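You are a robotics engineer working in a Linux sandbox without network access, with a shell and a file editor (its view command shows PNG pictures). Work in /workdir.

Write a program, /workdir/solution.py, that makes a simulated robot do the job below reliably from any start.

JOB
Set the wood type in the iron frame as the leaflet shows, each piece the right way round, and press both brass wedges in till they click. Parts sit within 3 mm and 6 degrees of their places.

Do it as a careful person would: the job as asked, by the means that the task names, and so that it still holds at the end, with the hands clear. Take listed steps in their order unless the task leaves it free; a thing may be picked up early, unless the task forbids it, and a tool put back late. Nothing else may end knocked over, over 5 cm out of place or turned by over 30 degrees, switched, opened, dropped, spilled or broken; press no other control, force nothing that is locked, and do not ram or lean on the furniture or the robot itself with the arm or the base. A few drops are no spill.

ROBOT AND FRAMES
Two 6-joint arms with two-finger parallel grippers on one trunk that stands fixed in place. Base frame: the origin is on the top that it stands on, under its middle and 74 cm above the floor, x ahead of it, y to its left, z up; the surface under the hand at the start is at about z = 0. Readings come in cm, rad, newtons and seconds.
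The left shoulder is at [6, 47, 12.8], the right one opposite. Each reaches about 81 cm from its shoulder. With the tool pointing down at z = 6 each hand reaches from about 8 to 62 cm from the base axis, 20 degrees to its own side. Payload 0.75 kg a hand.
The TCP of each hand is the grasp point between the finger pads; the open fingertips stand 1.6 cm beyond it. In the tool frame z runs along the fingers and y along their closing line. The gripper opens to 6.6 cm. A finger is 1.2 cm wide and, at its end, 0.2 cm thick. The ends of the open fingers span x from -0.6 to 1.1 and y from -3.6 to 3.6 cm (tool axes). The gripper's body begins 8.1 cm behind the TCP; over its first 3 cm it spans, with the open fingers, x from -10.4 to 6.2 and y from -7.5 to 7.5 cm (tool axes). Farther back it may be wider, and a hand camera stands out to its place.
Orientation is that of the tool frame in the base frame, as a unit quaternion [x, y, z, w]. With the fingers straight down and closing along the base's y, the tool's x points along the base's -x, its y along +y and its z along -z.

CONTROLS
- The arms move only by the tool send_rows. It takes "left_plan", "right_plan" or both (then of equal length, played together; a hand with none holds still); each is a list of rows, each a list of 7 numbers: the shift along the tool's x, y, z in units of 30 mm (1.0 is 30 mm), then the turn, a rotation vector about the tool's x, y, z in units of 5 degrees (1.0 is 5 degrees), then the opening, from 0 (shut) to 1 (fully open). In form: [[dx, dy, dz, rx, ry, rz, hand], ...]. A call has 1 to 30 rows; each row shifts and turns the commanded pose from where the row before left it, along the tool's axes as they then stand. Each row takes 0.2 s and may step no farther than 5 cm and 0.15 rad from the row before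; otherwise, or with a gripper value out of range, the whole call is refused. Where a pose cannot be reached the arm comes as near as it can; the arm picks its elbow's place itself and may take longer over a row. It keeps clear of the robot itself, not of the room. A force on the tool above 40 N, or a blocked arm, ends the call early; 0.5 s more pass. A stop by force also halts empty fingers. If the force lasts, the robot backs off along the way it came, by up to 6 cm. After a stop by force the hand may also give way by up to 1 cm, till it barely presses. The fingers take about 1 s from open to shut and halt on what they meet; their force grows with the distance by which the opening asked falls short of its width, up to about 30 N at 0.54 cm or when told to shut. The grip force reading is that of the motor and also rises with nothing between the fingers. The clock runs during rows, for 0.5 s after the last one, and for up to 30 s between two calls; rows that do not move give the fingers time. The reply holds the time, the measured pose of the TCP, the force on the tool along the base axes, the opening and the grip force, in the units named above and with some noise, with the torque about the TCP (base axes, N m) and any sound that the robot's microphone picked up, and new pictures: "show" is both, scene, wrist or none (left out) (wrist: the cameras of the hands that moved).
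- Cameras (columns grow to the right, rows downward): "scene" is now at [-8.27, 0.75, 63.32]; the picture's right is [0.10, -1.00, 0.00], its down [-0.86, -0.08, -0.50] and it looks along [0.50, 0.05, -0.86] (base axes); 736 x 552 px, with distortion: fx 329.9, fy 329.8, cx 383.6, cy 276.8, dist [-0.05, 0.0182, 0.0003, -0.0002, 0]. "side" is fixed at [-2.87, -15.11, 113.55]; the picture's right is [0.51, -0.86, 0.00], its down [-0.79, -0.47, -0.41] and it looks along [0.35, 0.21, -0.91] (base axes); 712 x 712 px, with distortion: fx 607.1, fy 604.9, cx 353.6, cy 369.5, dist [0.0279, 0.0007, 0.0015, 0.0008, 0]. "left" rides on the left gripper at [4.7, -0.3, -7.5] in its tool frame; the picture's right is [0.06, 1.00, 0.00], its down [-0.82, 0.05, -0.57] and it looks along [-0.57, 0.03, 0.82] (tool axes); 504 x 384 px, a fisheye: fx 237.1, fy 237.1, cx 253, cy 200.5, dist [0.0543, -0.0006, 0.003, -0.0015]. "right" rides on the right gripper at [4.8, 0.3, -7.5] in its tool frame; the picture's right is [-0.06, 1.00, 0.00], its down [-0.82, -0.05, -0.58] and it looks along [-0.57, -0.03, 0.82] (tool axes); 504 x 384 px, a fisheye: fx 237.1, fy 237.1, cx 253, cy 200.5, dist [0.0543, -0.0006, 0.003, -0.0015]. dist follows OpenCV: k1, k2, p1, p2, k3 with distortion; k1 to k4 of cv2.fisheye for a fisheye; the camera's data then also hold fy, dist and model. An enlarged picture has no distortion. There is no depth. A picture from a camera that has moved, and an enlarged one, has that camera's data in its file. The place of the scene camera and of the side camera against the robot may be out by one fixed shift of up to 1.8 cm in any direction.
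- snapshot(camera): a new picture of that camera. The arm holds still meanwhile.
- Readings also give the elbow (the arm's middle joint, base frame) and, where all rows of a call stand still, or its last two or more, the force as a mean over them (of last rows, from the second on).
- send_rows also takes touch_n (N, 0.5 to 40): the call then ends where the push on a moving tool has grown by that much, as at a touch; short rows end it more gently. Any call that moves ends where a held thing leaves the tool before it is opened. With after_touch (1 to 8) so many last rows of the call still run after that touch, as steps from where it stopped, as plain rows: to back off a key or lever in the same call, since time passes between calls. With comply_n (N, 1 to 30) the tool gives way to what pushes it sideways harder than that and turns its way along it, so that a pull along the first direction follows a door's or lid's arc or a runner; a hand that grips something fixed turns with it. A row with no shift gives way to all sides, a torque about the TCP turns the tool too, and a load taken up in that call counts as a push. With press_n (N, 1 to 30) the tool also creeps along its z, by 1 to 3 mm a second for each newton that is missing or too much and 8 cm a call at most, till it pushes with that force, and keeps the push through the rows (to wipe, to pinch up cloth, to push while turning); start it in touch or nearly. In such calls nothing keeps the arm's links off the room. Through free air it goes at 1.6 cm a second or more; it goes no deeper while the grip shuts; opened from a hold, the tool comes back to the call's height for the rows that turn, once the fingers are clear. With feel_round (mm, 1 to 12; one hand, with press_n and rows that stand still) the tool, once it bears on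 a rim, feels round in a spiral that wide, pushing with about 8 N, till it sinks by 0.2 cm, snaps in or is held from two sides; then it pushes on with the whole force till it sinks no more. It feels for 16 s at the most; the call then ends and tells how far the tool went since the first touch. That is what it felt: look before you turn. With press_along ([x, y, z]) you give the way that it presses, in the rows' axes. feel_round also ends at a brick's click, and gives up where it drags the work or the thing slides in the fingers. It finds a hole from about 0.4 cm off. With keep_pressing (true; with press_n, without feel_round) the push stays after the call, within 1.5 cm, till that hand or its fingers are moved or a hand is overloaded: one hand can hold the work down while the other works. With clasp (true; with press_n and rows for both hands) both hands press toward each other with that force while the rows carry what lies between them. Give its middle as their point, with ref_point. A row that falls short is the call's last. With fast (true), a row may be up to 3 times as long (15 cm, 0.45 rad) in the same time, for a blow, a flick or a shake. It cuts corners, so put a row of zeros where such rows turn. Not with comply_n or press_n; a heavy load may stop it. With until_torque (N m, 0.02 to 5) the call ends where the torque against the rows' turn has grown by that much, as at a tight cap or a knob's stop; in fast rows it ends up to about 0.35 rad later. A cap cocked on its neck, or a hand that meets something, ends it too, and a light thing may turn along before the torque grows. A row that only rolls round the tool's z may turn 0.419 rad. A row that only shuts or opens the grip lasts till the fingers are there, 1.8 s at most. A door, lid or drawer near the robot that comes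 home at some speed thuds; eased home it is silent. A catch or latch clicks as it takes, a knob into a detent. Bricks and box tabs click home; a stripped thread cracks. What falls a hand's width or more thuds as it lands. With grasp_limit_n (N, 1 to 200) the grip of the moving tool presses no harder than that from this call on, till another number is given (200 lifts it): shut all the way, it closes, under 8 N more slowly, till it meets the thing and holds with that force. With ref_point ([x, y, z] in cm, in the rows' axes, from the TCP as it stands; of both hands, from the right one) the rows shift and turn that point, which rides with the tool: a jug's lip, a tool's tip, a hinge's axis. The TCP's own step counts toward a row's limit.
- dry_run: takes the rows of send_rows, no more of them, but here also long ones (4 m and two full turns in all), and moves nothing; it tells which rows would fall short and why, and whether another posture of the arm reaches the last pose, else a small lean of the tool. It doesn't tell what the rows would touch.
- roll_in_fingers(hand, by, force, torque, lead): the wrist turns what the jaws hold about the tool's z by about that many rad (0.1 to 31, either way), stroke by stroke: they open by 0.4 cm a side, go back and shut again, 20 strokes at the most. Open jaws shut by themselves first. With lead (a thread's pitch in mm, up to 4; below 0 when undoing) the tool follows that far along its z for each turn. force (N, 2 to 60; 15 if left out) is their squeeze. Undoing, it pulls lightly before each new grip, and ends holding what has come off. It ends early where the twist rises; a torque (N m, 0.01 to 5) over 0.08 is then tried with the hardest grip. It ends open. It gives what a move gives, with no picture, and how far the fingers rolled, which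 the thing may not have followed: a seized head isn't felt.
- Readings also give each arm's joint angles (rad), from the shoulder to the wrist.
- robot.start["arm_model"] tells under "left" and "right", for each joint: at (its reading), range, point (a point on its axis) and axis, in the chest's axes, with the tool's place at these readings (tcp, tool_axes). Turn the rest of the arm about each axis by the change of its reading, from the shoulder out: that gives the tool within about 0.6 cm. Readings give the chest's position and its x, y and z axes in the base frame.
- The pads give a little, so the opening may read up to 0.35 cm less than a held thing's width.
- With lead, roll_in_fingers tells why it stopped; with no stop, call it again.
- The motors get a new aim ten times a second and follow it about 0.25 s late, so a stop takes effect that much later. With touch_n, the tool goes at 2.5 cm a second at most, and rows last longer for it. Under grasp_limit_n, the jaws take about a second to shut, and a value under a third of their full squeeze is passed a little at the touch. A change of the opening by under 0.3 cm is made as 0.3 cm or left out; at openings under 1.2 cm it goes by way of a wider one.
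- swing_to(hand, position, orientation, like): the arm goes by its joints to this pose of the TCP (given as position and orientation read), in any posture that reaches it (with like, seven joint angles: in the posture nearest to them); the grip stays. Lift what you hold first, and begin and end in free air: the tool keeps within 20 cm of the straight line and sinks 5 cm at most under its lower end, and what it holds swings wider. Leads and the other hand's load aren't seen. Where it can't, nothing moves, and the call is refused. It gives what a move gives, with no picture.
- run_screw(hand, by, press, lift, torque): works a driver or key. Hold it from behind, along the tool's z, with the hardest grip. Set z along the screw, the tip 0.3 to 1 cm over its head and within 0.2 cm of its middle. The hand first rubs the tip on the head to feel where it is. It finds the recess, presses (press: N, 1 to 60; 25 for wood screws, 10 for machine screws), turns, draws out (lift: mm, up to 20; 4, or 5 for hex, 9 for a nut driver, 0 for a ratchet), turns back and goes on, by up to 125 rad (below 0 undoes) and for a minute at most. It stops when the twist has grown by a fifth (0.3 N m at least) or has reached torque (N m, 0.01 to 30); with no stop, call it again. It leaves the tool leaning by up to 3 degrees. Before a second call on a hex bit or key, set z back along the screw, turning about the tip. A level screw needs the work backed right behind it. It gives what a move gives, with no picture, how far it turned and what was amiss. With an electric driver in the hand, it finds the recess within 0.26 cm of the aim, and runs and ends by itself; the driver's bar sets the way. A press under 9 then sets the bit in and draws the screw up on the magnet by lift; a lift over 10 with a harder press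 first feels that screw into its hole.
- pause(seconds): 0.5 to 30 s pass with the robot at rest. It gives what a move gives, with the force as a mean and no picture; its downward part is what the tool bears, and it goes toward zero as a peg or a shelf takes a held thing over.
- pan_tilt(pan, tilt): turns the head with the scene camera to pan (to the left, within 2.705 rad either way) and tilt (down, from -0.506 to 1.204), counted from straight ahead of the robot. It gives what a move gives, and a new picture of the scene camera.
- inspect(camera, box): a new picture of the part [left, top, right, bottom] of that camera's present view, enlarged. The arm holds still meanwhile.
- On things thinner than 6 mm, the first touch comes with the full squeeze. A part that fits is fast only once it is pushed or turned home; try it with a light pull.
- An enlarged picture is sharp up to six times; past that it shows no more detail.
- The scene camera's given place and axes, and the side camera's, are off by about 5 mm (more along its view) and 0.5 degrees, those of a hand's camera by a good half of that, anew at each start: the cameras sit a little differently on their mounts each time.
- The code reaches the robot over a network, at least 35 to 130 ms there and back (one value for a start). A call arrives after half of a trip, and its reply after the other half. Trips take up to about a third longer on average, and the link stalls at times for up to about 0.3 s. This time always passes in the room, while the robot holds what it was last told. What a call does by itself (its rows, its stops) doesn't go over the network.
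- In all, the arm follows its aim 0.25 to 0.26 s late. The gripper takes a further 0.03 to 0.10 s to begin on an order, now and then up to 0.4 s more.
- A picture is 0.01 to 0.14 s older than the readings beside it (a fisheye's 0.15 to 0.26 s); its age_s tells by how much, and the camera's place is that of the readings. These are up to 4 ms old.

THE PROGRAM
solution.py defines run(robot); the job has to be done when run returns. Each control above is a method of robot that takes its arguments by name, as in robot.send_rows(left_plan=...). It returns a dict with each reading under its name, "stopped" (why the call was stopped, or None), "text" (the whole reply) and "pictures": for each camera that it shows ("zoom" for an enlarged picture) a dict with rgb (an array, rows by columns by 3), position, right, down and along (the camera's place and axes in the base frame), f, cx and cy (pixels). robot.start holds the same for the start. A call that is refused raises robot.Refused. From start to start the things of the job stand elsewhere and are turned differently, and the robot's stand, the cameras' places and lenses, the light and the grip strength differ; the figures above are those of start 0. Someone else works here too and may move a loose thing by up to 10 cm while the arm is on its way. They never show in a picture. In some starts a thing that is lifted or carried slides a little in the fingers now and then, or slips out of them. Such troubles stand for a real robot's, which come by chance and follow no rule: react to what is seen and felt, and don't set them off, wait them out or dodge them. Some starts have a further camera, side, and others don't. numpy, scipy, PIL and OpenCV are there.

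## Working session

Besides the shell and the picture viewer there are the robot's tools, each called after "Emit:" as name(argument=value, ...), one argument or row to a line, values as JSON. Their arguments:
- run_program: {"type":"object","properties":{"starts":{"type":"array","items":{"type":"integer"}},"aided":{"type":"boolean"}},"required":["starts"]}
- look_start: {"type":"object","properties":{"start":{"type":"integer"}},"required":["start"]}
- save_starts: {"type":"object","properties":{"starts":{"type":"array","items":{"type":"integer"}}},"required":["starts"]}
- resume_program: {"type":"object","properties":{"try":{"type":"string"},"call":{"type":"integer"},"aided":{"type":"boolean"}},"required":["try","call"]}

Start 0 reads:
t: 0.0
left_position: [35.55, 27.69, 24.27]
left_orientation: [0.001, 1.0, 0.004, -0.005]
left_force: [0.7, -0.4, 1.0]
left_wrist_torque: [-0.01, 0.0, -0.01]
left_width: 6.6
left_grip_force: 0.0
left_joint angles: [0.579, -0.01, 0.0, 1.536, -0.002, 1.632, 0.576]
left_elbow: [10.71, 43.9, 42.89]
right_position: [28.19, -6.23, 27.68]
right_orientation: [-0.001, 1.0, -0.006, -0.003]
right_force: [0.3, -0.2, 1.1]
right_wrist_torque: [-0.03, 0.01, 0.02]
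right_width: 6.6
right_grip_force: 0.0
right_joint angles: [1.073, 0.457, 0.0, 0.752, -0.002, 1.944, 1.068]
right_elbow: [14.9, -30.69, 37.11]
chest position: [0.02, -0.01, 12.8]
chest axes: [[1.0, 0.0, 0.0], [0.0, 1.0, 0.0], [0.0, 0.0, 1.0]]
head pan, tilt: [0.096, 1.044]
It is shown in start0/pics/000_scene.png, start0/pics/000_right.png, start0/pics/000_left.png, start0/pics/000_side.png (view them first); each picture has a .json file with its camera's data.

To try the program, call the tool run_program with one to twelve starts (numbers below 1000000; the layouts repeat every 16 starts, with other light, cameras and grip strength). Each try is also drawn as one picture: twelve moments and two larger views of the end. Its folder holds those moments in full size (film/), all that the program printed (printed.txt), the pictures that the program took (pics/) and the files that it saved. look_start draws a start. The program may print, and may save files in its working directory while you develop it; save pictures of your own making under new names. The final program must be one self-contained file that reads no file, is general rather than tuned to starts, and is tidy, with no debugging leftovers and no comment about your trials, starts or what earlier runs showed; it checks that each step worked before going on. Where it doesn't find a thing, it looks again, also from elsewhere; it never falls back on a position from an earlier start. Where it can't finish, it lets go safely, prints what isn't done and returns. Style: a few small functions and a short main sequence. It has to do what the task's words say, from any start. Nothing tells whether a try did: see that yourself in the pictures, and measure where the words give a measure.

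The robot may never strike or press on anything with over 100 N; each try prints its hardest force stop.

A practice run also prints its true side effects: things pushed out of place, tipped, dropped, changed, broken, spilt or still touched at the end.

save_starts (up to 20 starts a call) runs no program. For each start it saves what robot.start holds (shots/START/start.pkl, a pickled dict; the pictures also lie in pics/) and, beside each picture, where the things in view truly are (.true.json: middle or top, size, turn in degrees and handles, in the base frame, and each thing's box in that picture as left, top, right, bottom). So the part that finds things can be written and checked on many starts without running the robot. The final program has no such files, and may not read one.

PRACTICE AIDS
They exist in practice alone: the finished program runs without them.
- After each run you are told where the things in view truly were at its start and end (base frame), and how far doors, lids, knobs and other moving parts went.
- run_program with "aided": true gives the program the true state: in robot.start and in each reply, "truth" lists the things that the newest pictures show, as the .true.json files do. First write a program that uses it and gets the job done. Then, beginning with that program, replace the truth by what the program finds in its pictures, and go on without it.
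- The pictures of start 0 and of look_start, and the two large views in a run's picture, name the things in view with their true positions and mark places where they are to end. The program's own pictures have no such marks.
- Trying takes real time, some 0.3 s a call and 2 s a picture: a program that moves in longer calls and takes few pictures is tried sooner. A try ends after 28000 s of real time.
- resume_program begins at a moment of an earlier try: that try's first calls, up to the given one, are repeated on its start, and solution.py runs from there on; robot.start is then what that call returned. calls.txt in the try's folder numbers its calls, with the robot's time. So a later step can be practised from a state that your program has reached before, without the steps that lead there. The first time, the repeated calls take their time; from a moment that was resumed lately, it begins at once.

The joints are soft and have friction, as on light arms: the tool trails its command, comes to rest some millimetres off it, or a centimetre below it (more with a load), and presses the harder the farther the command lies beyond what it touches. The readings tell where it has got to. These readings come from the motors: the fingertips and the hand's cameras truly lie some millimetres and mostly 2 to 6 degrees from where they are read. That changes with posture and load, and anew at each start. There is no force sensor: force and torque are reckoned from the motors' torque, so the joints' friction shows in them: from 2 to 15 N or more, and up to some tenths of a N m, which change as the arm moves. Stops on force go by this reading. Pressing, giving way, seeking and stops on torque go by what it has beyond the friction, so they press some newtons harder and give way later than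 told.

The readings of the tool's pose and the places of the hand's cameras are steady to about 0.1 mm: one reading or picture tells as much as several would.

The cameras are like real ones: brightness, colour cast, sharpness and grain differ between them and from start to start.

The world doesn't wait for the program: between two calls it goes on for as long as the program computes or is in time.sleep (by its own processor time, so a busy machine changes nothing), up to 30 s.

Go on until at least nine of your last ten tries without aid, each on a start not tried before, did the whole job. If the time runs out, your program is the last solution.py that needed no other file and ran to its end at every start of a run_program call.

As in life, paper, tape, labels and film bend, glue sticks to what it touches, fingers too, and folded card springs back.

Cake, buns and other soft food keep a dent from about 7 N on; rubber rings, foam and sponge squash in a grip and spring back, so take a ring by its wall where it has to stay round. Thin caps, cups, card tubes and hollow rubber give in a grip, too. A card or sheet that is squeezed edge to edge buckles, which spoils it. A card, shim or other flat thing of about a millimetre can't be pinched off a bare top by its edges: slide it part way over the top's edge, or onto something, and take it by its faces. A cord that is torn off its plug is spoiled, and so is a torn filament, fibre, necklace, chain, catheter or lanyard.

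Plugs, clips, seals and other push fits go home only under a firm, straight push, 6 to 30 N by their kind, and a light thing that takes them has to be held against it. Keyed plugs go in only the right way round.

```bash
cd /workdir; ls -laR . | head -50; for f in start0/pics/*.json; do echo $f; cat $f; echo; done; nproc; free -g; python -V
```

```text
.:
total 16
drwxr-xr-x  4 agent agent 4096 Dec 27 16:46 .
drwxr-xr-x 22 root  root  4096 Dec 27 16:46 ..
drwxr-xr-x  2 agent agent 4096 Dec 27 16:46 pics
drwxr-xr-x  3 agent agent 4096 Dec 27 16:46 start0

./pics:
total 8
drwxr-xr-x 2 agent agent 4096 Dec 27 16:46 .
drwxr-xr-x 4 agent agent 4096 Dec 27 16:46 ..

./start0:
total 12
drwxr-xr-x 3 agent agent 4096 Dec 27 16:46 .
drwxr-xr-x 4 agent agent 4096 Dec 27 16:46 ..
drwxr-xr-x 2 agent agent 4096 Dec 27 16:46 pics

./start0/pics:
total 1932
drwxr-xr-x 2 agent agent   4096 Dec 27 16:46 .
drwxr-xr-x 3 agent agent   4096 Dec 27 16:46 ..
-rw-r--r-- 1 agent agent    270 Jan  1  1970 000_left.json
-rw-r--r-- 1 agent agent 296675 Jan  1  1970 000_left.png
-rw-r--r-- 1 agent agent    273 Jan  1  1970 000_right.json
-rw-r--r-- 1 agent agent 304750 Jan  1  1970 000_right.png
-rw-r--r-- 1 agent agent    270 Jan  1  1970 000_scene.json
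-rw-r--r-- 1 agent agent 671480 Jan  1  1970 000_scene.png
-rw-r--r-- 1 agent agent    273 Jan  1  1970 000_side.json
-rw-r--r-- 1 agent agent 672932 Jan  1  1970 000_side.png
start0/pics/000_left.json
{"position": [30.91, 27.35, 31.85], "right": [-0.0581, 0.9983, 0.0083], "down": [0.822, 0.0431, 0.5679], "along": [0.5665, 0.0398, -0.8231], "f": 237.1, "cx": 253.0, "cy": 200.5, "fy": 237.1, "dist": [0.0543, -0.0006, 0.003, -0.0015], "model": "fisheye", "age_s": 0.215}
start0/pics/000_right.json
{"position": [23.49, -5.87, 35.16], "right": [0.0564, 0.9983, -0.0137], "down": [0.8188, -0.0383, 0.5728], "along": [0.5713, -0.0436, -0.8196], "f": 237.1, "cx": 253.0, "cy": 200.5, "fy": 237.1, "dist": [0.0543, -0.0006, 0.003, -0.0015], "model": "fisheye", "age_s": 0.189}
start0/pics/000_scene.json
{"position": [-8.27, 0.75, 63.32], "right": [0.0963, -0.9953, 0.0], "down": [-0.8602, -0.0833, -0.503], "along": [0.5007, 0.0485, -0.8643], "f": 329.9, "cx": 383.6, "cy": 276.8, "fy": 329.8, "dist": [-0.05, 0.0182, 0.0003, -0.0002, 0], "model": "radial", "age_s": 0.031}
start0/pics/000_side.json
{"position": [-2.87, -15.11, 113.55], "right": [0.5091, -0.8607, 0.0], "down": [-0.7862, -0.465, -0.4071], "along": [0.3504, 0.2072, -0.9134], "f": 607.1, "cx": 353.6, "cy": 369.5, "fy": 604.9, "dist": [0.0279, 0.0007, 0.0015, 0.0008, 0], "model": "radial", "age_s": 0.032}
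2
               total        used        free      shared  buff/cache   available
Mem:               3           0           3           0           0           3
Swap:              0           0           0
Python 3.13.15
```

View /workdir/start0/pics/000_scene.png

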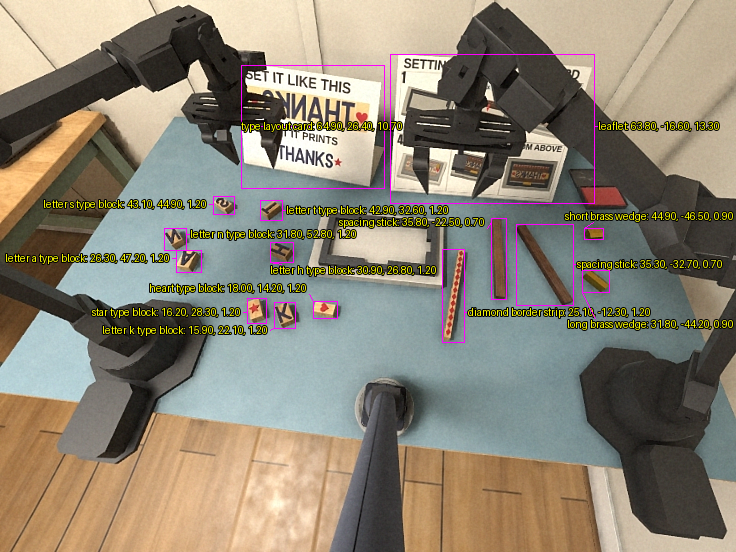

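View /workdir/start0/pics/000_right.png

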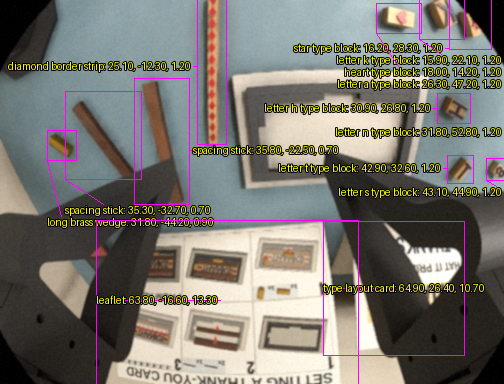

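View /workdir/start0/pics/000_left.png

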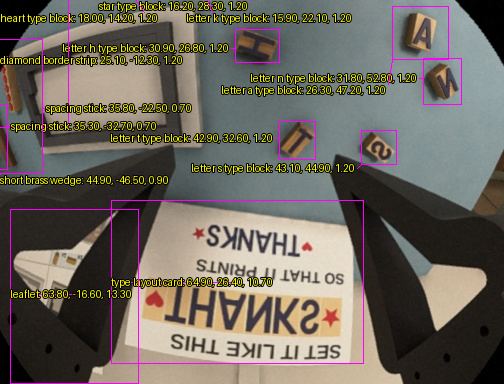

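View /workdir/start0/pics/000_side.png

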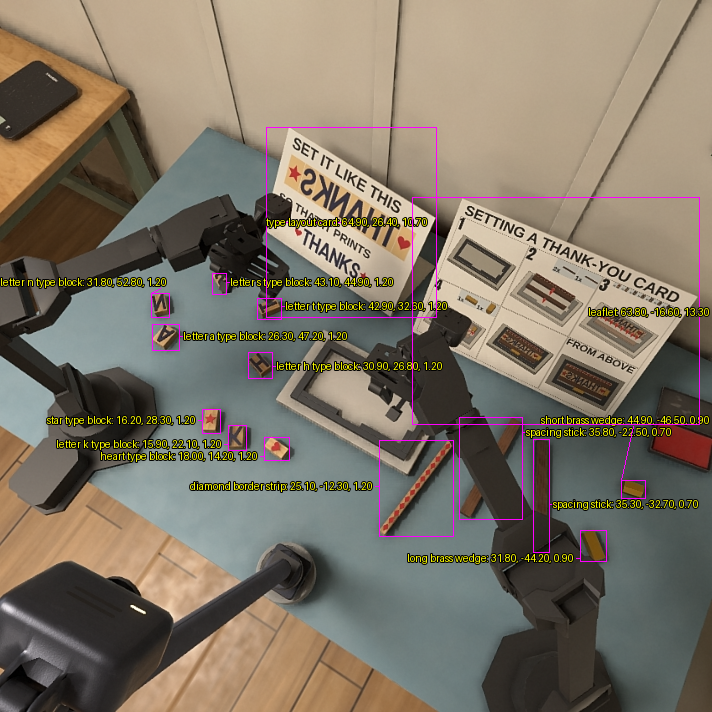

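Emit:
save_starts(
  starts=[0,1,2,3,4,5,6,7,8,9,10,11,12,13,14,15],
)

```text
shots/0: start.pkl, pics/000_scene.true.json, pics/000_right.true.json, pics/000_left.true.json, pics/000_side.true.json
shots/1: start.pkl, pics/000_scene.true.json, pics/000_right.true.json, pics/000_left.true.json, pics/000_side.true.json
shots/2: start.pkl, pics/000_scene.true.json, pics/000_right.true.json, pics/000_left.true.json, pics/000_side.true.json
shots/3: start.pkl, pics/000_scene.true.json, pics/000_right.true.json, pics/000_left.true.json, pics/000_side.true.json
shots/4: start.pkl, pics/000_scene.true.json, pics/000_right.true.json, pics/000_left.true.json, pics/000_side.true.json
shots/5: start.pkl, pics/000_scene.true.json, pics/000_right.true.json, pics/000_left.true.json, pics/000_side.true.json
shots/6: start.pkl, pics/000_scene.true.json, pics/000_right.true.json, pics/000_left.true.json, pics/000_side.true.json
shots/7: start.pkl, pics/000_scene.true.json, pics/000_right.true.json, pics/000_left.true.json, pics/000_side.true.json
shots/8: start.pkl, pics/000_scene.true.json, pics/000_right.true.json, pics/000_left.true.json, pics/000_side.true.json
shots/9: start.pkl, pics/000_scene.true.json, pics/000_right.true.json, pics/000_left.true.json, pics/000_side.true.json
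shots/10: start.pkl, pics/000_scene.true.json, pics/000_right.true.json, pics/000_left.true.json, pics/000_side.true.json
shots/11: start.pkl, pics/000_scene.true.json, pics/000_right.true.json, pics/000_left.true.json, pics/000_side.true.json
shots/12: start.pkl, pics/000_scene.true.json, pics/000_right.true.json, pics/000_left.true.json, pics/000_side.true.json
shots/13: start.pkl, pics/000_scene.true.json, pics/000_right.true.json, pics/000_left.true.json, pics/000_side.true.json
shots/14: start.pkl, pics/000_scene.true.json, pics/000_right.true.json, pics/000_left.true.json, pics/000_side.true.json
shots/15: start.pkl, pics/000_scene.true.json, pics/000_right.true.json, pics/000_left.true.json, pics/000_side.true.json
```

```bash
cd /workdir; ls -R shots/0; cat shots/0/pics/000_scene.true.json; echo; python -c "
import pickle
d=pickle.load(open('shots/0/start.pkl','rb'))
for k,v in d.items():
    if k=='pictures':
        for c,p in v.items():
            print(c,{a:(b if a!='rgb' else b.shape) for a,b in p.items()})
    else: print(k,repr(v))
"; pip list 2>/dev/null
```

```text
shots/0:
pics
start.pkl

shots/0/pics:
000_left.json
000_left.png
000_left.true.json
000_right.json
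000_right.png
000_right.true.json
000_scene.json
000_scene.png
000_scene.true.json
000_side.json
000_side.png
000_side.true.json
{"time_s": 0.0, "things": [{"name": "star type block", "centre": [16.2, 28.3, 1.2], "size": [2.5, 4.2, 2.3], "yaw": -61.0, "tilt": 0, "foot_top_z": [0.0, 2.3], "box": [247, 298, 266, 323]}, {"name": "letter s type block", "centre": [43.1, 44.9, 1.2], "size": [2.3, 4.2, 2.3], "yaw": 151.0, "tilt": 0, "foot_top_z": [0.0, 2.3], "box": [213, 196, 234, 214]}, {"name": "letter k type block", "centre": [15.9, 22.1, 1.2], "size": [2.8, 4.2, 2.3], "yaw": 122.0, "tilt": 0, "foot_top_z": [0.0, 2.3], "box": [274, 302, 295, 328]}, {"name": "letter n type block", "centre": [31.8, 52.8, 1.2], "size": [2.7, 4.2, 2.3], "yaw": -43.0, "tilt": 0, "foot_top_z": [0.0, 2.3], "box": [164, 228, 186, 250]}, {"name": "letter a type block", "centre": [26.3, 47.2, 1.2], "size": [3.0, 4.2, 2.3], "yaw": 87.0, "tilt": 0, "foot_top_z": [0.0, 2.3], "box": [176, 250, 201, 272]}, {"name": "letter h type block", "centre": [30.9, 26.8, 1.2], "size": [2.6, 4.2, 2.3], "yaw": 162.0, "tilt": 0, "foot_top_z": [0.0, 2.3], "box": [270, 242, 293, 262]}, {"name": "letter t type block", "centre": [42.9, 32.6, 1.2], "size": [2.4, 4.2, 2.3], "yaw": 56.0, "tilt": 0, "foot_top_z": [0.0, 2.3], "box": [260, 200, 282, 220]}, {"name": "heart type block", "centre": [18.0, 14.2, 1.2], "size": [2.2, 4.2, 2.3], "yaw": -5.0, "tilt": 0, "foot_top_z": [0.0, 2.3], "box": [313, 301, 337, 318]}, {"name": "diamond border strip", "centre": [25.1, -12.3, 1.2], "size": [21.4, 1.2, 2.3], "yaw": -8.0, "tilt": 0, "foot_top_z": [0.0, 2.3], "box": [442, 249, 464, 342]}, {"name": "spacing stick", "centre": [35.3, -32.7, 0.7], "size": [21.4, 2.1, 1.4], "yaw": -157.0, "tilt": 0, "foot_top_z": [0.0, 1.4], "box": [516, 224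, 573, 305]}, {"name": "spacing stick", "centre": [35.8, -22.5, 0.7], "size": [21.4, 2.1, 1.4], "yaw": -2.0, "tilt": 0, "foot_top_z": [0.0, 1.4], "box": [491, 218, 506, 299]}, {"name": "long brass wedge", "centre": [31.8, -44.2, 0.9], "size": [5.0, 1.8, 2.2], "yaw": -135.0, "tilt": 90, "foot_top_z": [0.0, 1.8], "box": [582, 270, 609, 292]}, {"name": "short brass wedge", "centre": [44.9, -46.5, 0.9], "size": [1.8, 3.4, 2.2], "yaw": -168.0, "tilt": 90, "foot_top_z": [0.0, 1.8], "box": [584, 228, 603, 239]}, {"name": "type layout card", "centre": [64.9, 26.4, 10.7], "size": [36.0, 16.3, 21.3], "yaw": -98.0, "tilt": 0, "foot_top_z": [0.0, 21.3], "box": [241, 65, 384, 188]}, {"name": "leaflet", "centre": [63.8, -16.6, 13.3], "size": [42.0, 19.3, 26.5], "yaw": -88.0, "tilt": 0, "foot_top_z": [0.0, 26.5], "box": [390, 54, 594, 203]}]}
stopped None
text 't: 0.0\nleft_position: [35.55, 27.69, 24.27]\nleft_orientation: [0.001, 1.0, 0.004, -0.005]\nleft_force: [0.7, -0.4, 1.0]\nleft_wrist_torque: [-0.01, 0.0, -0.01]\nleft_width: 6.6\nleft_grip_force: 0.0\nleft_joint angles: [0.579, -0.01, 0.0, 1.536, -0.002, 1.632, 0.576]\nleft_elbow: [10.71, 43.9, 42.89]\nright_position: [28.19, -6.23, 27.68]\nright_orientation: [-0.001, 1.0, -0.006, -0.003]\nright_force: [0.3, -0.2, 1.1]\nright_wrist_torque: [-0.03, 0.01, 0.02]\nright_width: 6.6\nright_grip_force: 0.0\nright_joint angles: [1.073, 0.457, 0.0, 0.752, -0.002, 1.944, 1.068]\nright_elbow: [14.9, -30.69, 37.11]\nchest position: [0.02, -0.01, 12.8]\nchest axes: [[1.0, 0.0, 0.0], [0.0, 1.0, 0.0], [0.0, 0.0, 1.0]]\nhead pan, tilt: [0.096, 1.044]'
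t 0.0
left_position [35.55, 27.69, 24.27]
left_orientation [0.001, 1.0, 0.004, -0.005]
left_force [0.7, -0.4, 1.0]
left_wrist_torque [-0.01, 0.0, -0.01]
left_width 6.6
left_grip_force 0.0
left_joint angles [0.579, -0.01, 0.0, 1.536, -0.002, 1.632, 0.576]
left_elbow [10.71, 43.9, 42.89]
right_position [28.19, -6.23, 27.68]
right_orientation [-0.001, 1.0, -0.006, -0.003]
right_force [0.3, -0.2, 1.1]
right_wrist_torque [-0.03, 0.01, 0.02]
right_width 6.6
right_grip_force 0.0
right_joint angles [1.073, 0.457, 0.0, 0.752, -0.002, 1.944, 1.068]
right_elbow [14.9, -30.69, 37.11]
chest position [0.02, -0.01, 12.8]
chest axes [[1.0, 0.0, 0.0], [0.0, 1.0, 0.0], [0.0, 0.0, 1.0]]
head pan, tilt [0.096, 1.044]
scene {'position': array([-8.27,  0.75, 63.32]), 'right': array([ 0.0963, -0.9953,  0.    ]), 'down': array([-0.8602, -0.0833, -0.503 ]), 'along': array([ 0.5007,  0.0485, -0.8643]), 'f': 329.9, 'cx': 383.6, 'cy': 276.8, 'fy': 329.8, 'dist': array([-0.05  ,  0.0182,  0.0003, -0.0002,  0.    ]), 'model': 'radial', 'age_s': 0.031, 'rgb': (552, 736, 3)}
right {'position': array([23.49, -5.87, 35.16]), 'right': array([ 0.0564,  0.9983, -0.0137]), 'down': array([ 0.8188, -0.0383,  0.5728]), 'along': array([ 0.5713, -0.0436, -0.8196]), 'f': 237.1, 'cx': 253.0, 'cy': 200.5, 'fy': 237.1, 'dist': array([ 0.0543, -0.0006,  0.003 , -0.0015]), 'model': 'fisheye', 'age_s': 0.189, 'rgb': (384, 504, 3)}
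left {'position': array([30.91, 27.35, 31.85]), 'right': array([-0.0581,  0.9983,  0.0083]), 'down': array([0.822 , 0.0431, 0.5679]), 'along': array([ 0.5665,  0.0398, -0.8231]), 'f': 237.1, 'cx': 253.0, 'cy': 200.5, 'fy': 237.1, 'dist': array([ 0.0543, -0.0006,  0.003 , -0.0015]), 'model': 'fisheye', 'age_s': 0.215, 'rgb': (384, 504, 3)}
side {'position': array([ -2.87, -15.11, 113.55]), 'right': array([ 0.5091, -0.8607,  0.    ]), 'down': array([-0.7862, -0.465 , -0.4071]), 'along': array([ 0.3504,  0.2072, -0.9134]), 'f': 607.1, 'cx': 353.6, 'cy': 369.5, 'fy': 604.9, 'dist': array([0.0279, 0.0007, 0.0015, 0.0008, 0.    ]), 'model': 'radial', 'age_s': 0.032, 'rgb': (712, 712, 3)}
arm_model {'left': {'at': [0.57962, -0.01117, 0.0, 1.53624, -0.00105, 1.63118, 0.57631], 'range': [[-3.05433, 3.05433], [-1.81514, 1.22173], [0.0, 0.0], [0.03491, 3.10669], [-3.05433, 3.05433], [-1.8326, 2.19911], [-3.05433, 3.05433]], 'point': [[6.0, 47.0, -4.8], [6.0, 47.0, 0.0], [6.0, 47.0, 0.0], [10.7, 43.92, 30.07], [27.42, 32.98, 30.98], [35.78, 27.51, 31.44], [35.65, 27.6, 20.97]], 'axis': [[0.0, 0.0, -1.0], [0.5477, 0.8367, 0.0], [0.0, 0.0, 0.0], [0.5477, 0.8367, 0.0], [-0.8358, 0.5471, -0.0457], [0.5476, 0.8367, 0.001], [0.0117, -0.0089, 0.9999]], 'slides': [False, False, False, False, False, False, False], 'tcp': [35.55, 27.69, 11.47], 'tool_axes': [[-0.9999, 0.0024, 0.0109], [0.0025, 1.0, 0.0088], [-0.0109, 0.0089, -0.9999]]}, 'right': {'at': [1.07268, 0.45797, 0.0, 0.75276, -0.00087, 1.94482, 1.06901], 'range': [[-3.05433, 3.05433], [-1.81514, 1.22173], [0.0, 0.0], [0.03491, 3.10669], [-3.05433, 3.05433], [-1.8326, 2.19911], [-3.05433, 3.05433]], 'point': [[6.0, -47.0, -4.8], [6.0, -47.0, 0.0], [6.0, -47.0, 0.0], [14.89, -30.65, 24.28], [23.83, -14.21, 31.32], [28.3, -5.99, 34.85],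 [28.24, -6.12, 24.37]], 'axis': [[0.0, 0.0, 1.0], [-0.8785, 0.4777, 0.0], [0.0, 0.0, 0.0], [-0.8785, 0.4777, 0.0], [0.4471, 0.8222, 0.3523], [-0.8784, 0.478, -0.0009], [-0.0059, -0.0127, -0.9999]], 'slides': [False, False, False, False, False, False, False], 'tcp': [28.19, -6.24, 14.88], 'tool_axes': [[-1.0, -0.0026, 0.0051], [-0.0026, 0.9999, -0.0126], [-0.0051, -0.0127, -0.9999]]}}
```

```bash
cd /workdir; python -c "
import pickle, numpy as np
from PIL import Image
ims=[]
for s in range(16):
    d=pickle.load(open(f'shots/{s}/start.pkl','rb'))
    print(s,list(d['pictures']), d['left_position'], d['right_position'], d['head pan, tilt'], d['pictures']['scene']['position'], d['pictures']['scene']['f'], d['chest position'], d['chest axes'])
    ims.append(d['pictures']['scene']['rgb'])
for k in range(4):
    a=ims[4*k:4*k+4]
    Image.fromarray(np.vstack([np.hstack(a[:2]),np.hstack(a[2:])])).save(f'pics/m{k}.png')
"
```

```text
0 ['scene', 'right', 'left', 'side'] [35.55, 27.69, 24.27] [28.19, -6.23, 27.68] [0.096, 1.044] [-8.27  0.75 63.32] 329.9 [0.02, -0.01, 12.8] [[1.0, 0.0, 0.0], [0.0, 1.0, 0.0], [0.0, 0.0, 1.0]]
1 ['scene', 'right', 'left', 'side'] [35.05, 3.75, 21.93] [31.74, -27.18, 30.26] [-0.237, 1.133] [-9.19 -1.64 62.66] 398.2 [-0.01, 0.0, 12.79] [[1.0, -0.0004, 0.0], [0.0004, 1.0, 0.0], [0.0, 0.0, 1.0]]
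2 ['scene', 'right', 'left', 'side'] [31.28, 16.37, 26.36] [33.9, -9.71, 22.01] [-0.014, 1.037] [-8.17 -0.11 63.37] 306.7 [0.01, 0.01, 12.81] [[1.0, -0.0004, 0.0], [0.0004, 1.0, 0.0], [0.0, 0.0, 1.0]]
3 ['scene', 'right', 'left', 'side'] [31.67, 15.44, 22.06] [33.42, -11.08, 22.05] [-0.225, 1.201] [-9.79 -1.42 62.21] 414.8 [0.01, 0.02, 12.81] [[1.0, -0.0004, 0.0], [0.0004, 1.0, 0.0], [0.0, 0.0, 1.0]]
4 ['scene', 'right', 'left', 'side'] [37.01, 19.25, 22.06] [32.51, -13.8, 26.86] [-0.019, 1.014] [-7.98 -0.15 63.55] 410.2 [-0.02, -0.01, 12.81] [[1.0, -0.0004, 0.0], [0.0004, 1.0, 0.0], [0.0, 0.0, 1.0]]
5 ['scene', 'right', 'left', 'side'] [28.4, 21.17, 29.08] [35.01, -4.91, 21.95] [0.042, 1.124] [-8.93  0.31 62.73] 402.8 [0.01, 0.01, 12.81] [[1.0, -0.0004, 0.0], [0.0004, 1.0, 0.0], [0.0, 0.0, 1.0]]
6 ['scene', 'right', 'left', 'side'] [35.12, 22.61, 22.1] [33.14, -12.04, 22.05] [-0.005, 1.127] [-8.95e+00 -4.00e-02  6.27e+01] 346.7 [-0.01, 0.01, 12.8] [[1.0, -0.0004, 0.0], [0.0004, 1.0, 0.0], [0.0, 0.0, 1.0]]
7 ['scene', 'right', 'left', 'side'] [40.61, 34.56, 22.09] [28.65, -3.72, 26.24] [-0.01, 0.997] [-7.84 -0.09 63.7 ] 320.3 [-0.01, 0.0, 12.8] [[1.0, 0.0, 0.0], [0.0, 1.0, 0.0], [0.0, 0.0, 1.0]]
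8 ['scene', 'right', 'left', 'side'] [34.05, 9.2, 22.0] [32.64, -13.44, 26.41] [-0.112, 1.08] [-8.59 -0.83 63.04] 372.1 [0.02, 0.01, 12.79] [[1.0, -0.0004, 0.0], [0.0004, 1.0, 0.0], [0.0, 0.0, 1.0]]
9 ['scene', 'right', 'left', 'side'] [35.14, 2.96, 21.86] [31.48, -27.52, 30.9] [-0.288, 1.11] [-9.1  -2.05 62.82] 397.0 [-0.0, 0.02, 12.81] [[1.0, -0.0004, 0.0], [0.0004, 1.0, 0.0], [0.0, 0.0, 1.0]]
10 ['scene', 'right', 'left', 'side'] [41.18, 36.09, 22.16] [28.88, 0.07, 21.96] [0.143, 0.897] [-7.18  1.27 64.55] 359.8 [-0.02, -0.0, 12.8] [[1.0, -0.0004, 0.0], [0.0004, 1.0, 0.0], [0.0, 0.0, 1.0]]
11 ['scene', 'right', 'left', 'side'] [33.37, 11.32, 22.08] [32.28, -14.25, 24.8] [-0.161, 1.093] [-8.75 -1.17 62.94] 379.8 [-0.0, -0.01, 12.8] [[1.0, -0.0004, 0.0], [0.0004, 1.0, 0.0], [0.0, 0.0, 1.0]]
12 ['scene', 'right', 'left', 'side'] [31.85, 15.16, 22.17] [33.46, -11.2, 24.69] [0.033, 1.065] [-8.4   0.25 63.16] 365.3 [-0.01, 0.0, 12.81] [[1.0, -0.0004, 0.0], [0.0004, 1.0, 0.0], [0.0, 0.0, 1.0]]
13 ['scene', 'right', 'left', 'side'] [32.93, 12.76, 26.97] [31.98, -14.95, 25.24] [-0.101, 0.935] [-7.41 -0.87 64.2 ] 300.6 [0.01, -0.01, 12.8] [[1.0, -0.0004, 0.0], [0.0004, 1.0, 0.0], [0.0, 0.0, 1.0]]
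14 ['scene', 'right', 'left', 'side'] [28.45, 4.48, 26.58] [33.18, -25.42, 28.67] [-0.101, 1.087] [-8.63 -0.75 62.99] 343.5 [-0.03, 0.0, 12.8] [[1.0, -0.0004, 0.0], [0.0004, 1.0, 0.0], [0.0, 0.0, 1.0]]
15 ['scene', 'right', 'left', 'side'] [31.15, 16.68, 27.56] [33.32, -11.58, 22.07] [-0.086, 1.026] [-8.11 -0.66 63.46] 318.3 [-0.0, 0.02, 12.79] [[1.0, -0.0004, 0.0], [0.0004, 1.0, 0.0], [0.0, 0.0, 1.0]]
```

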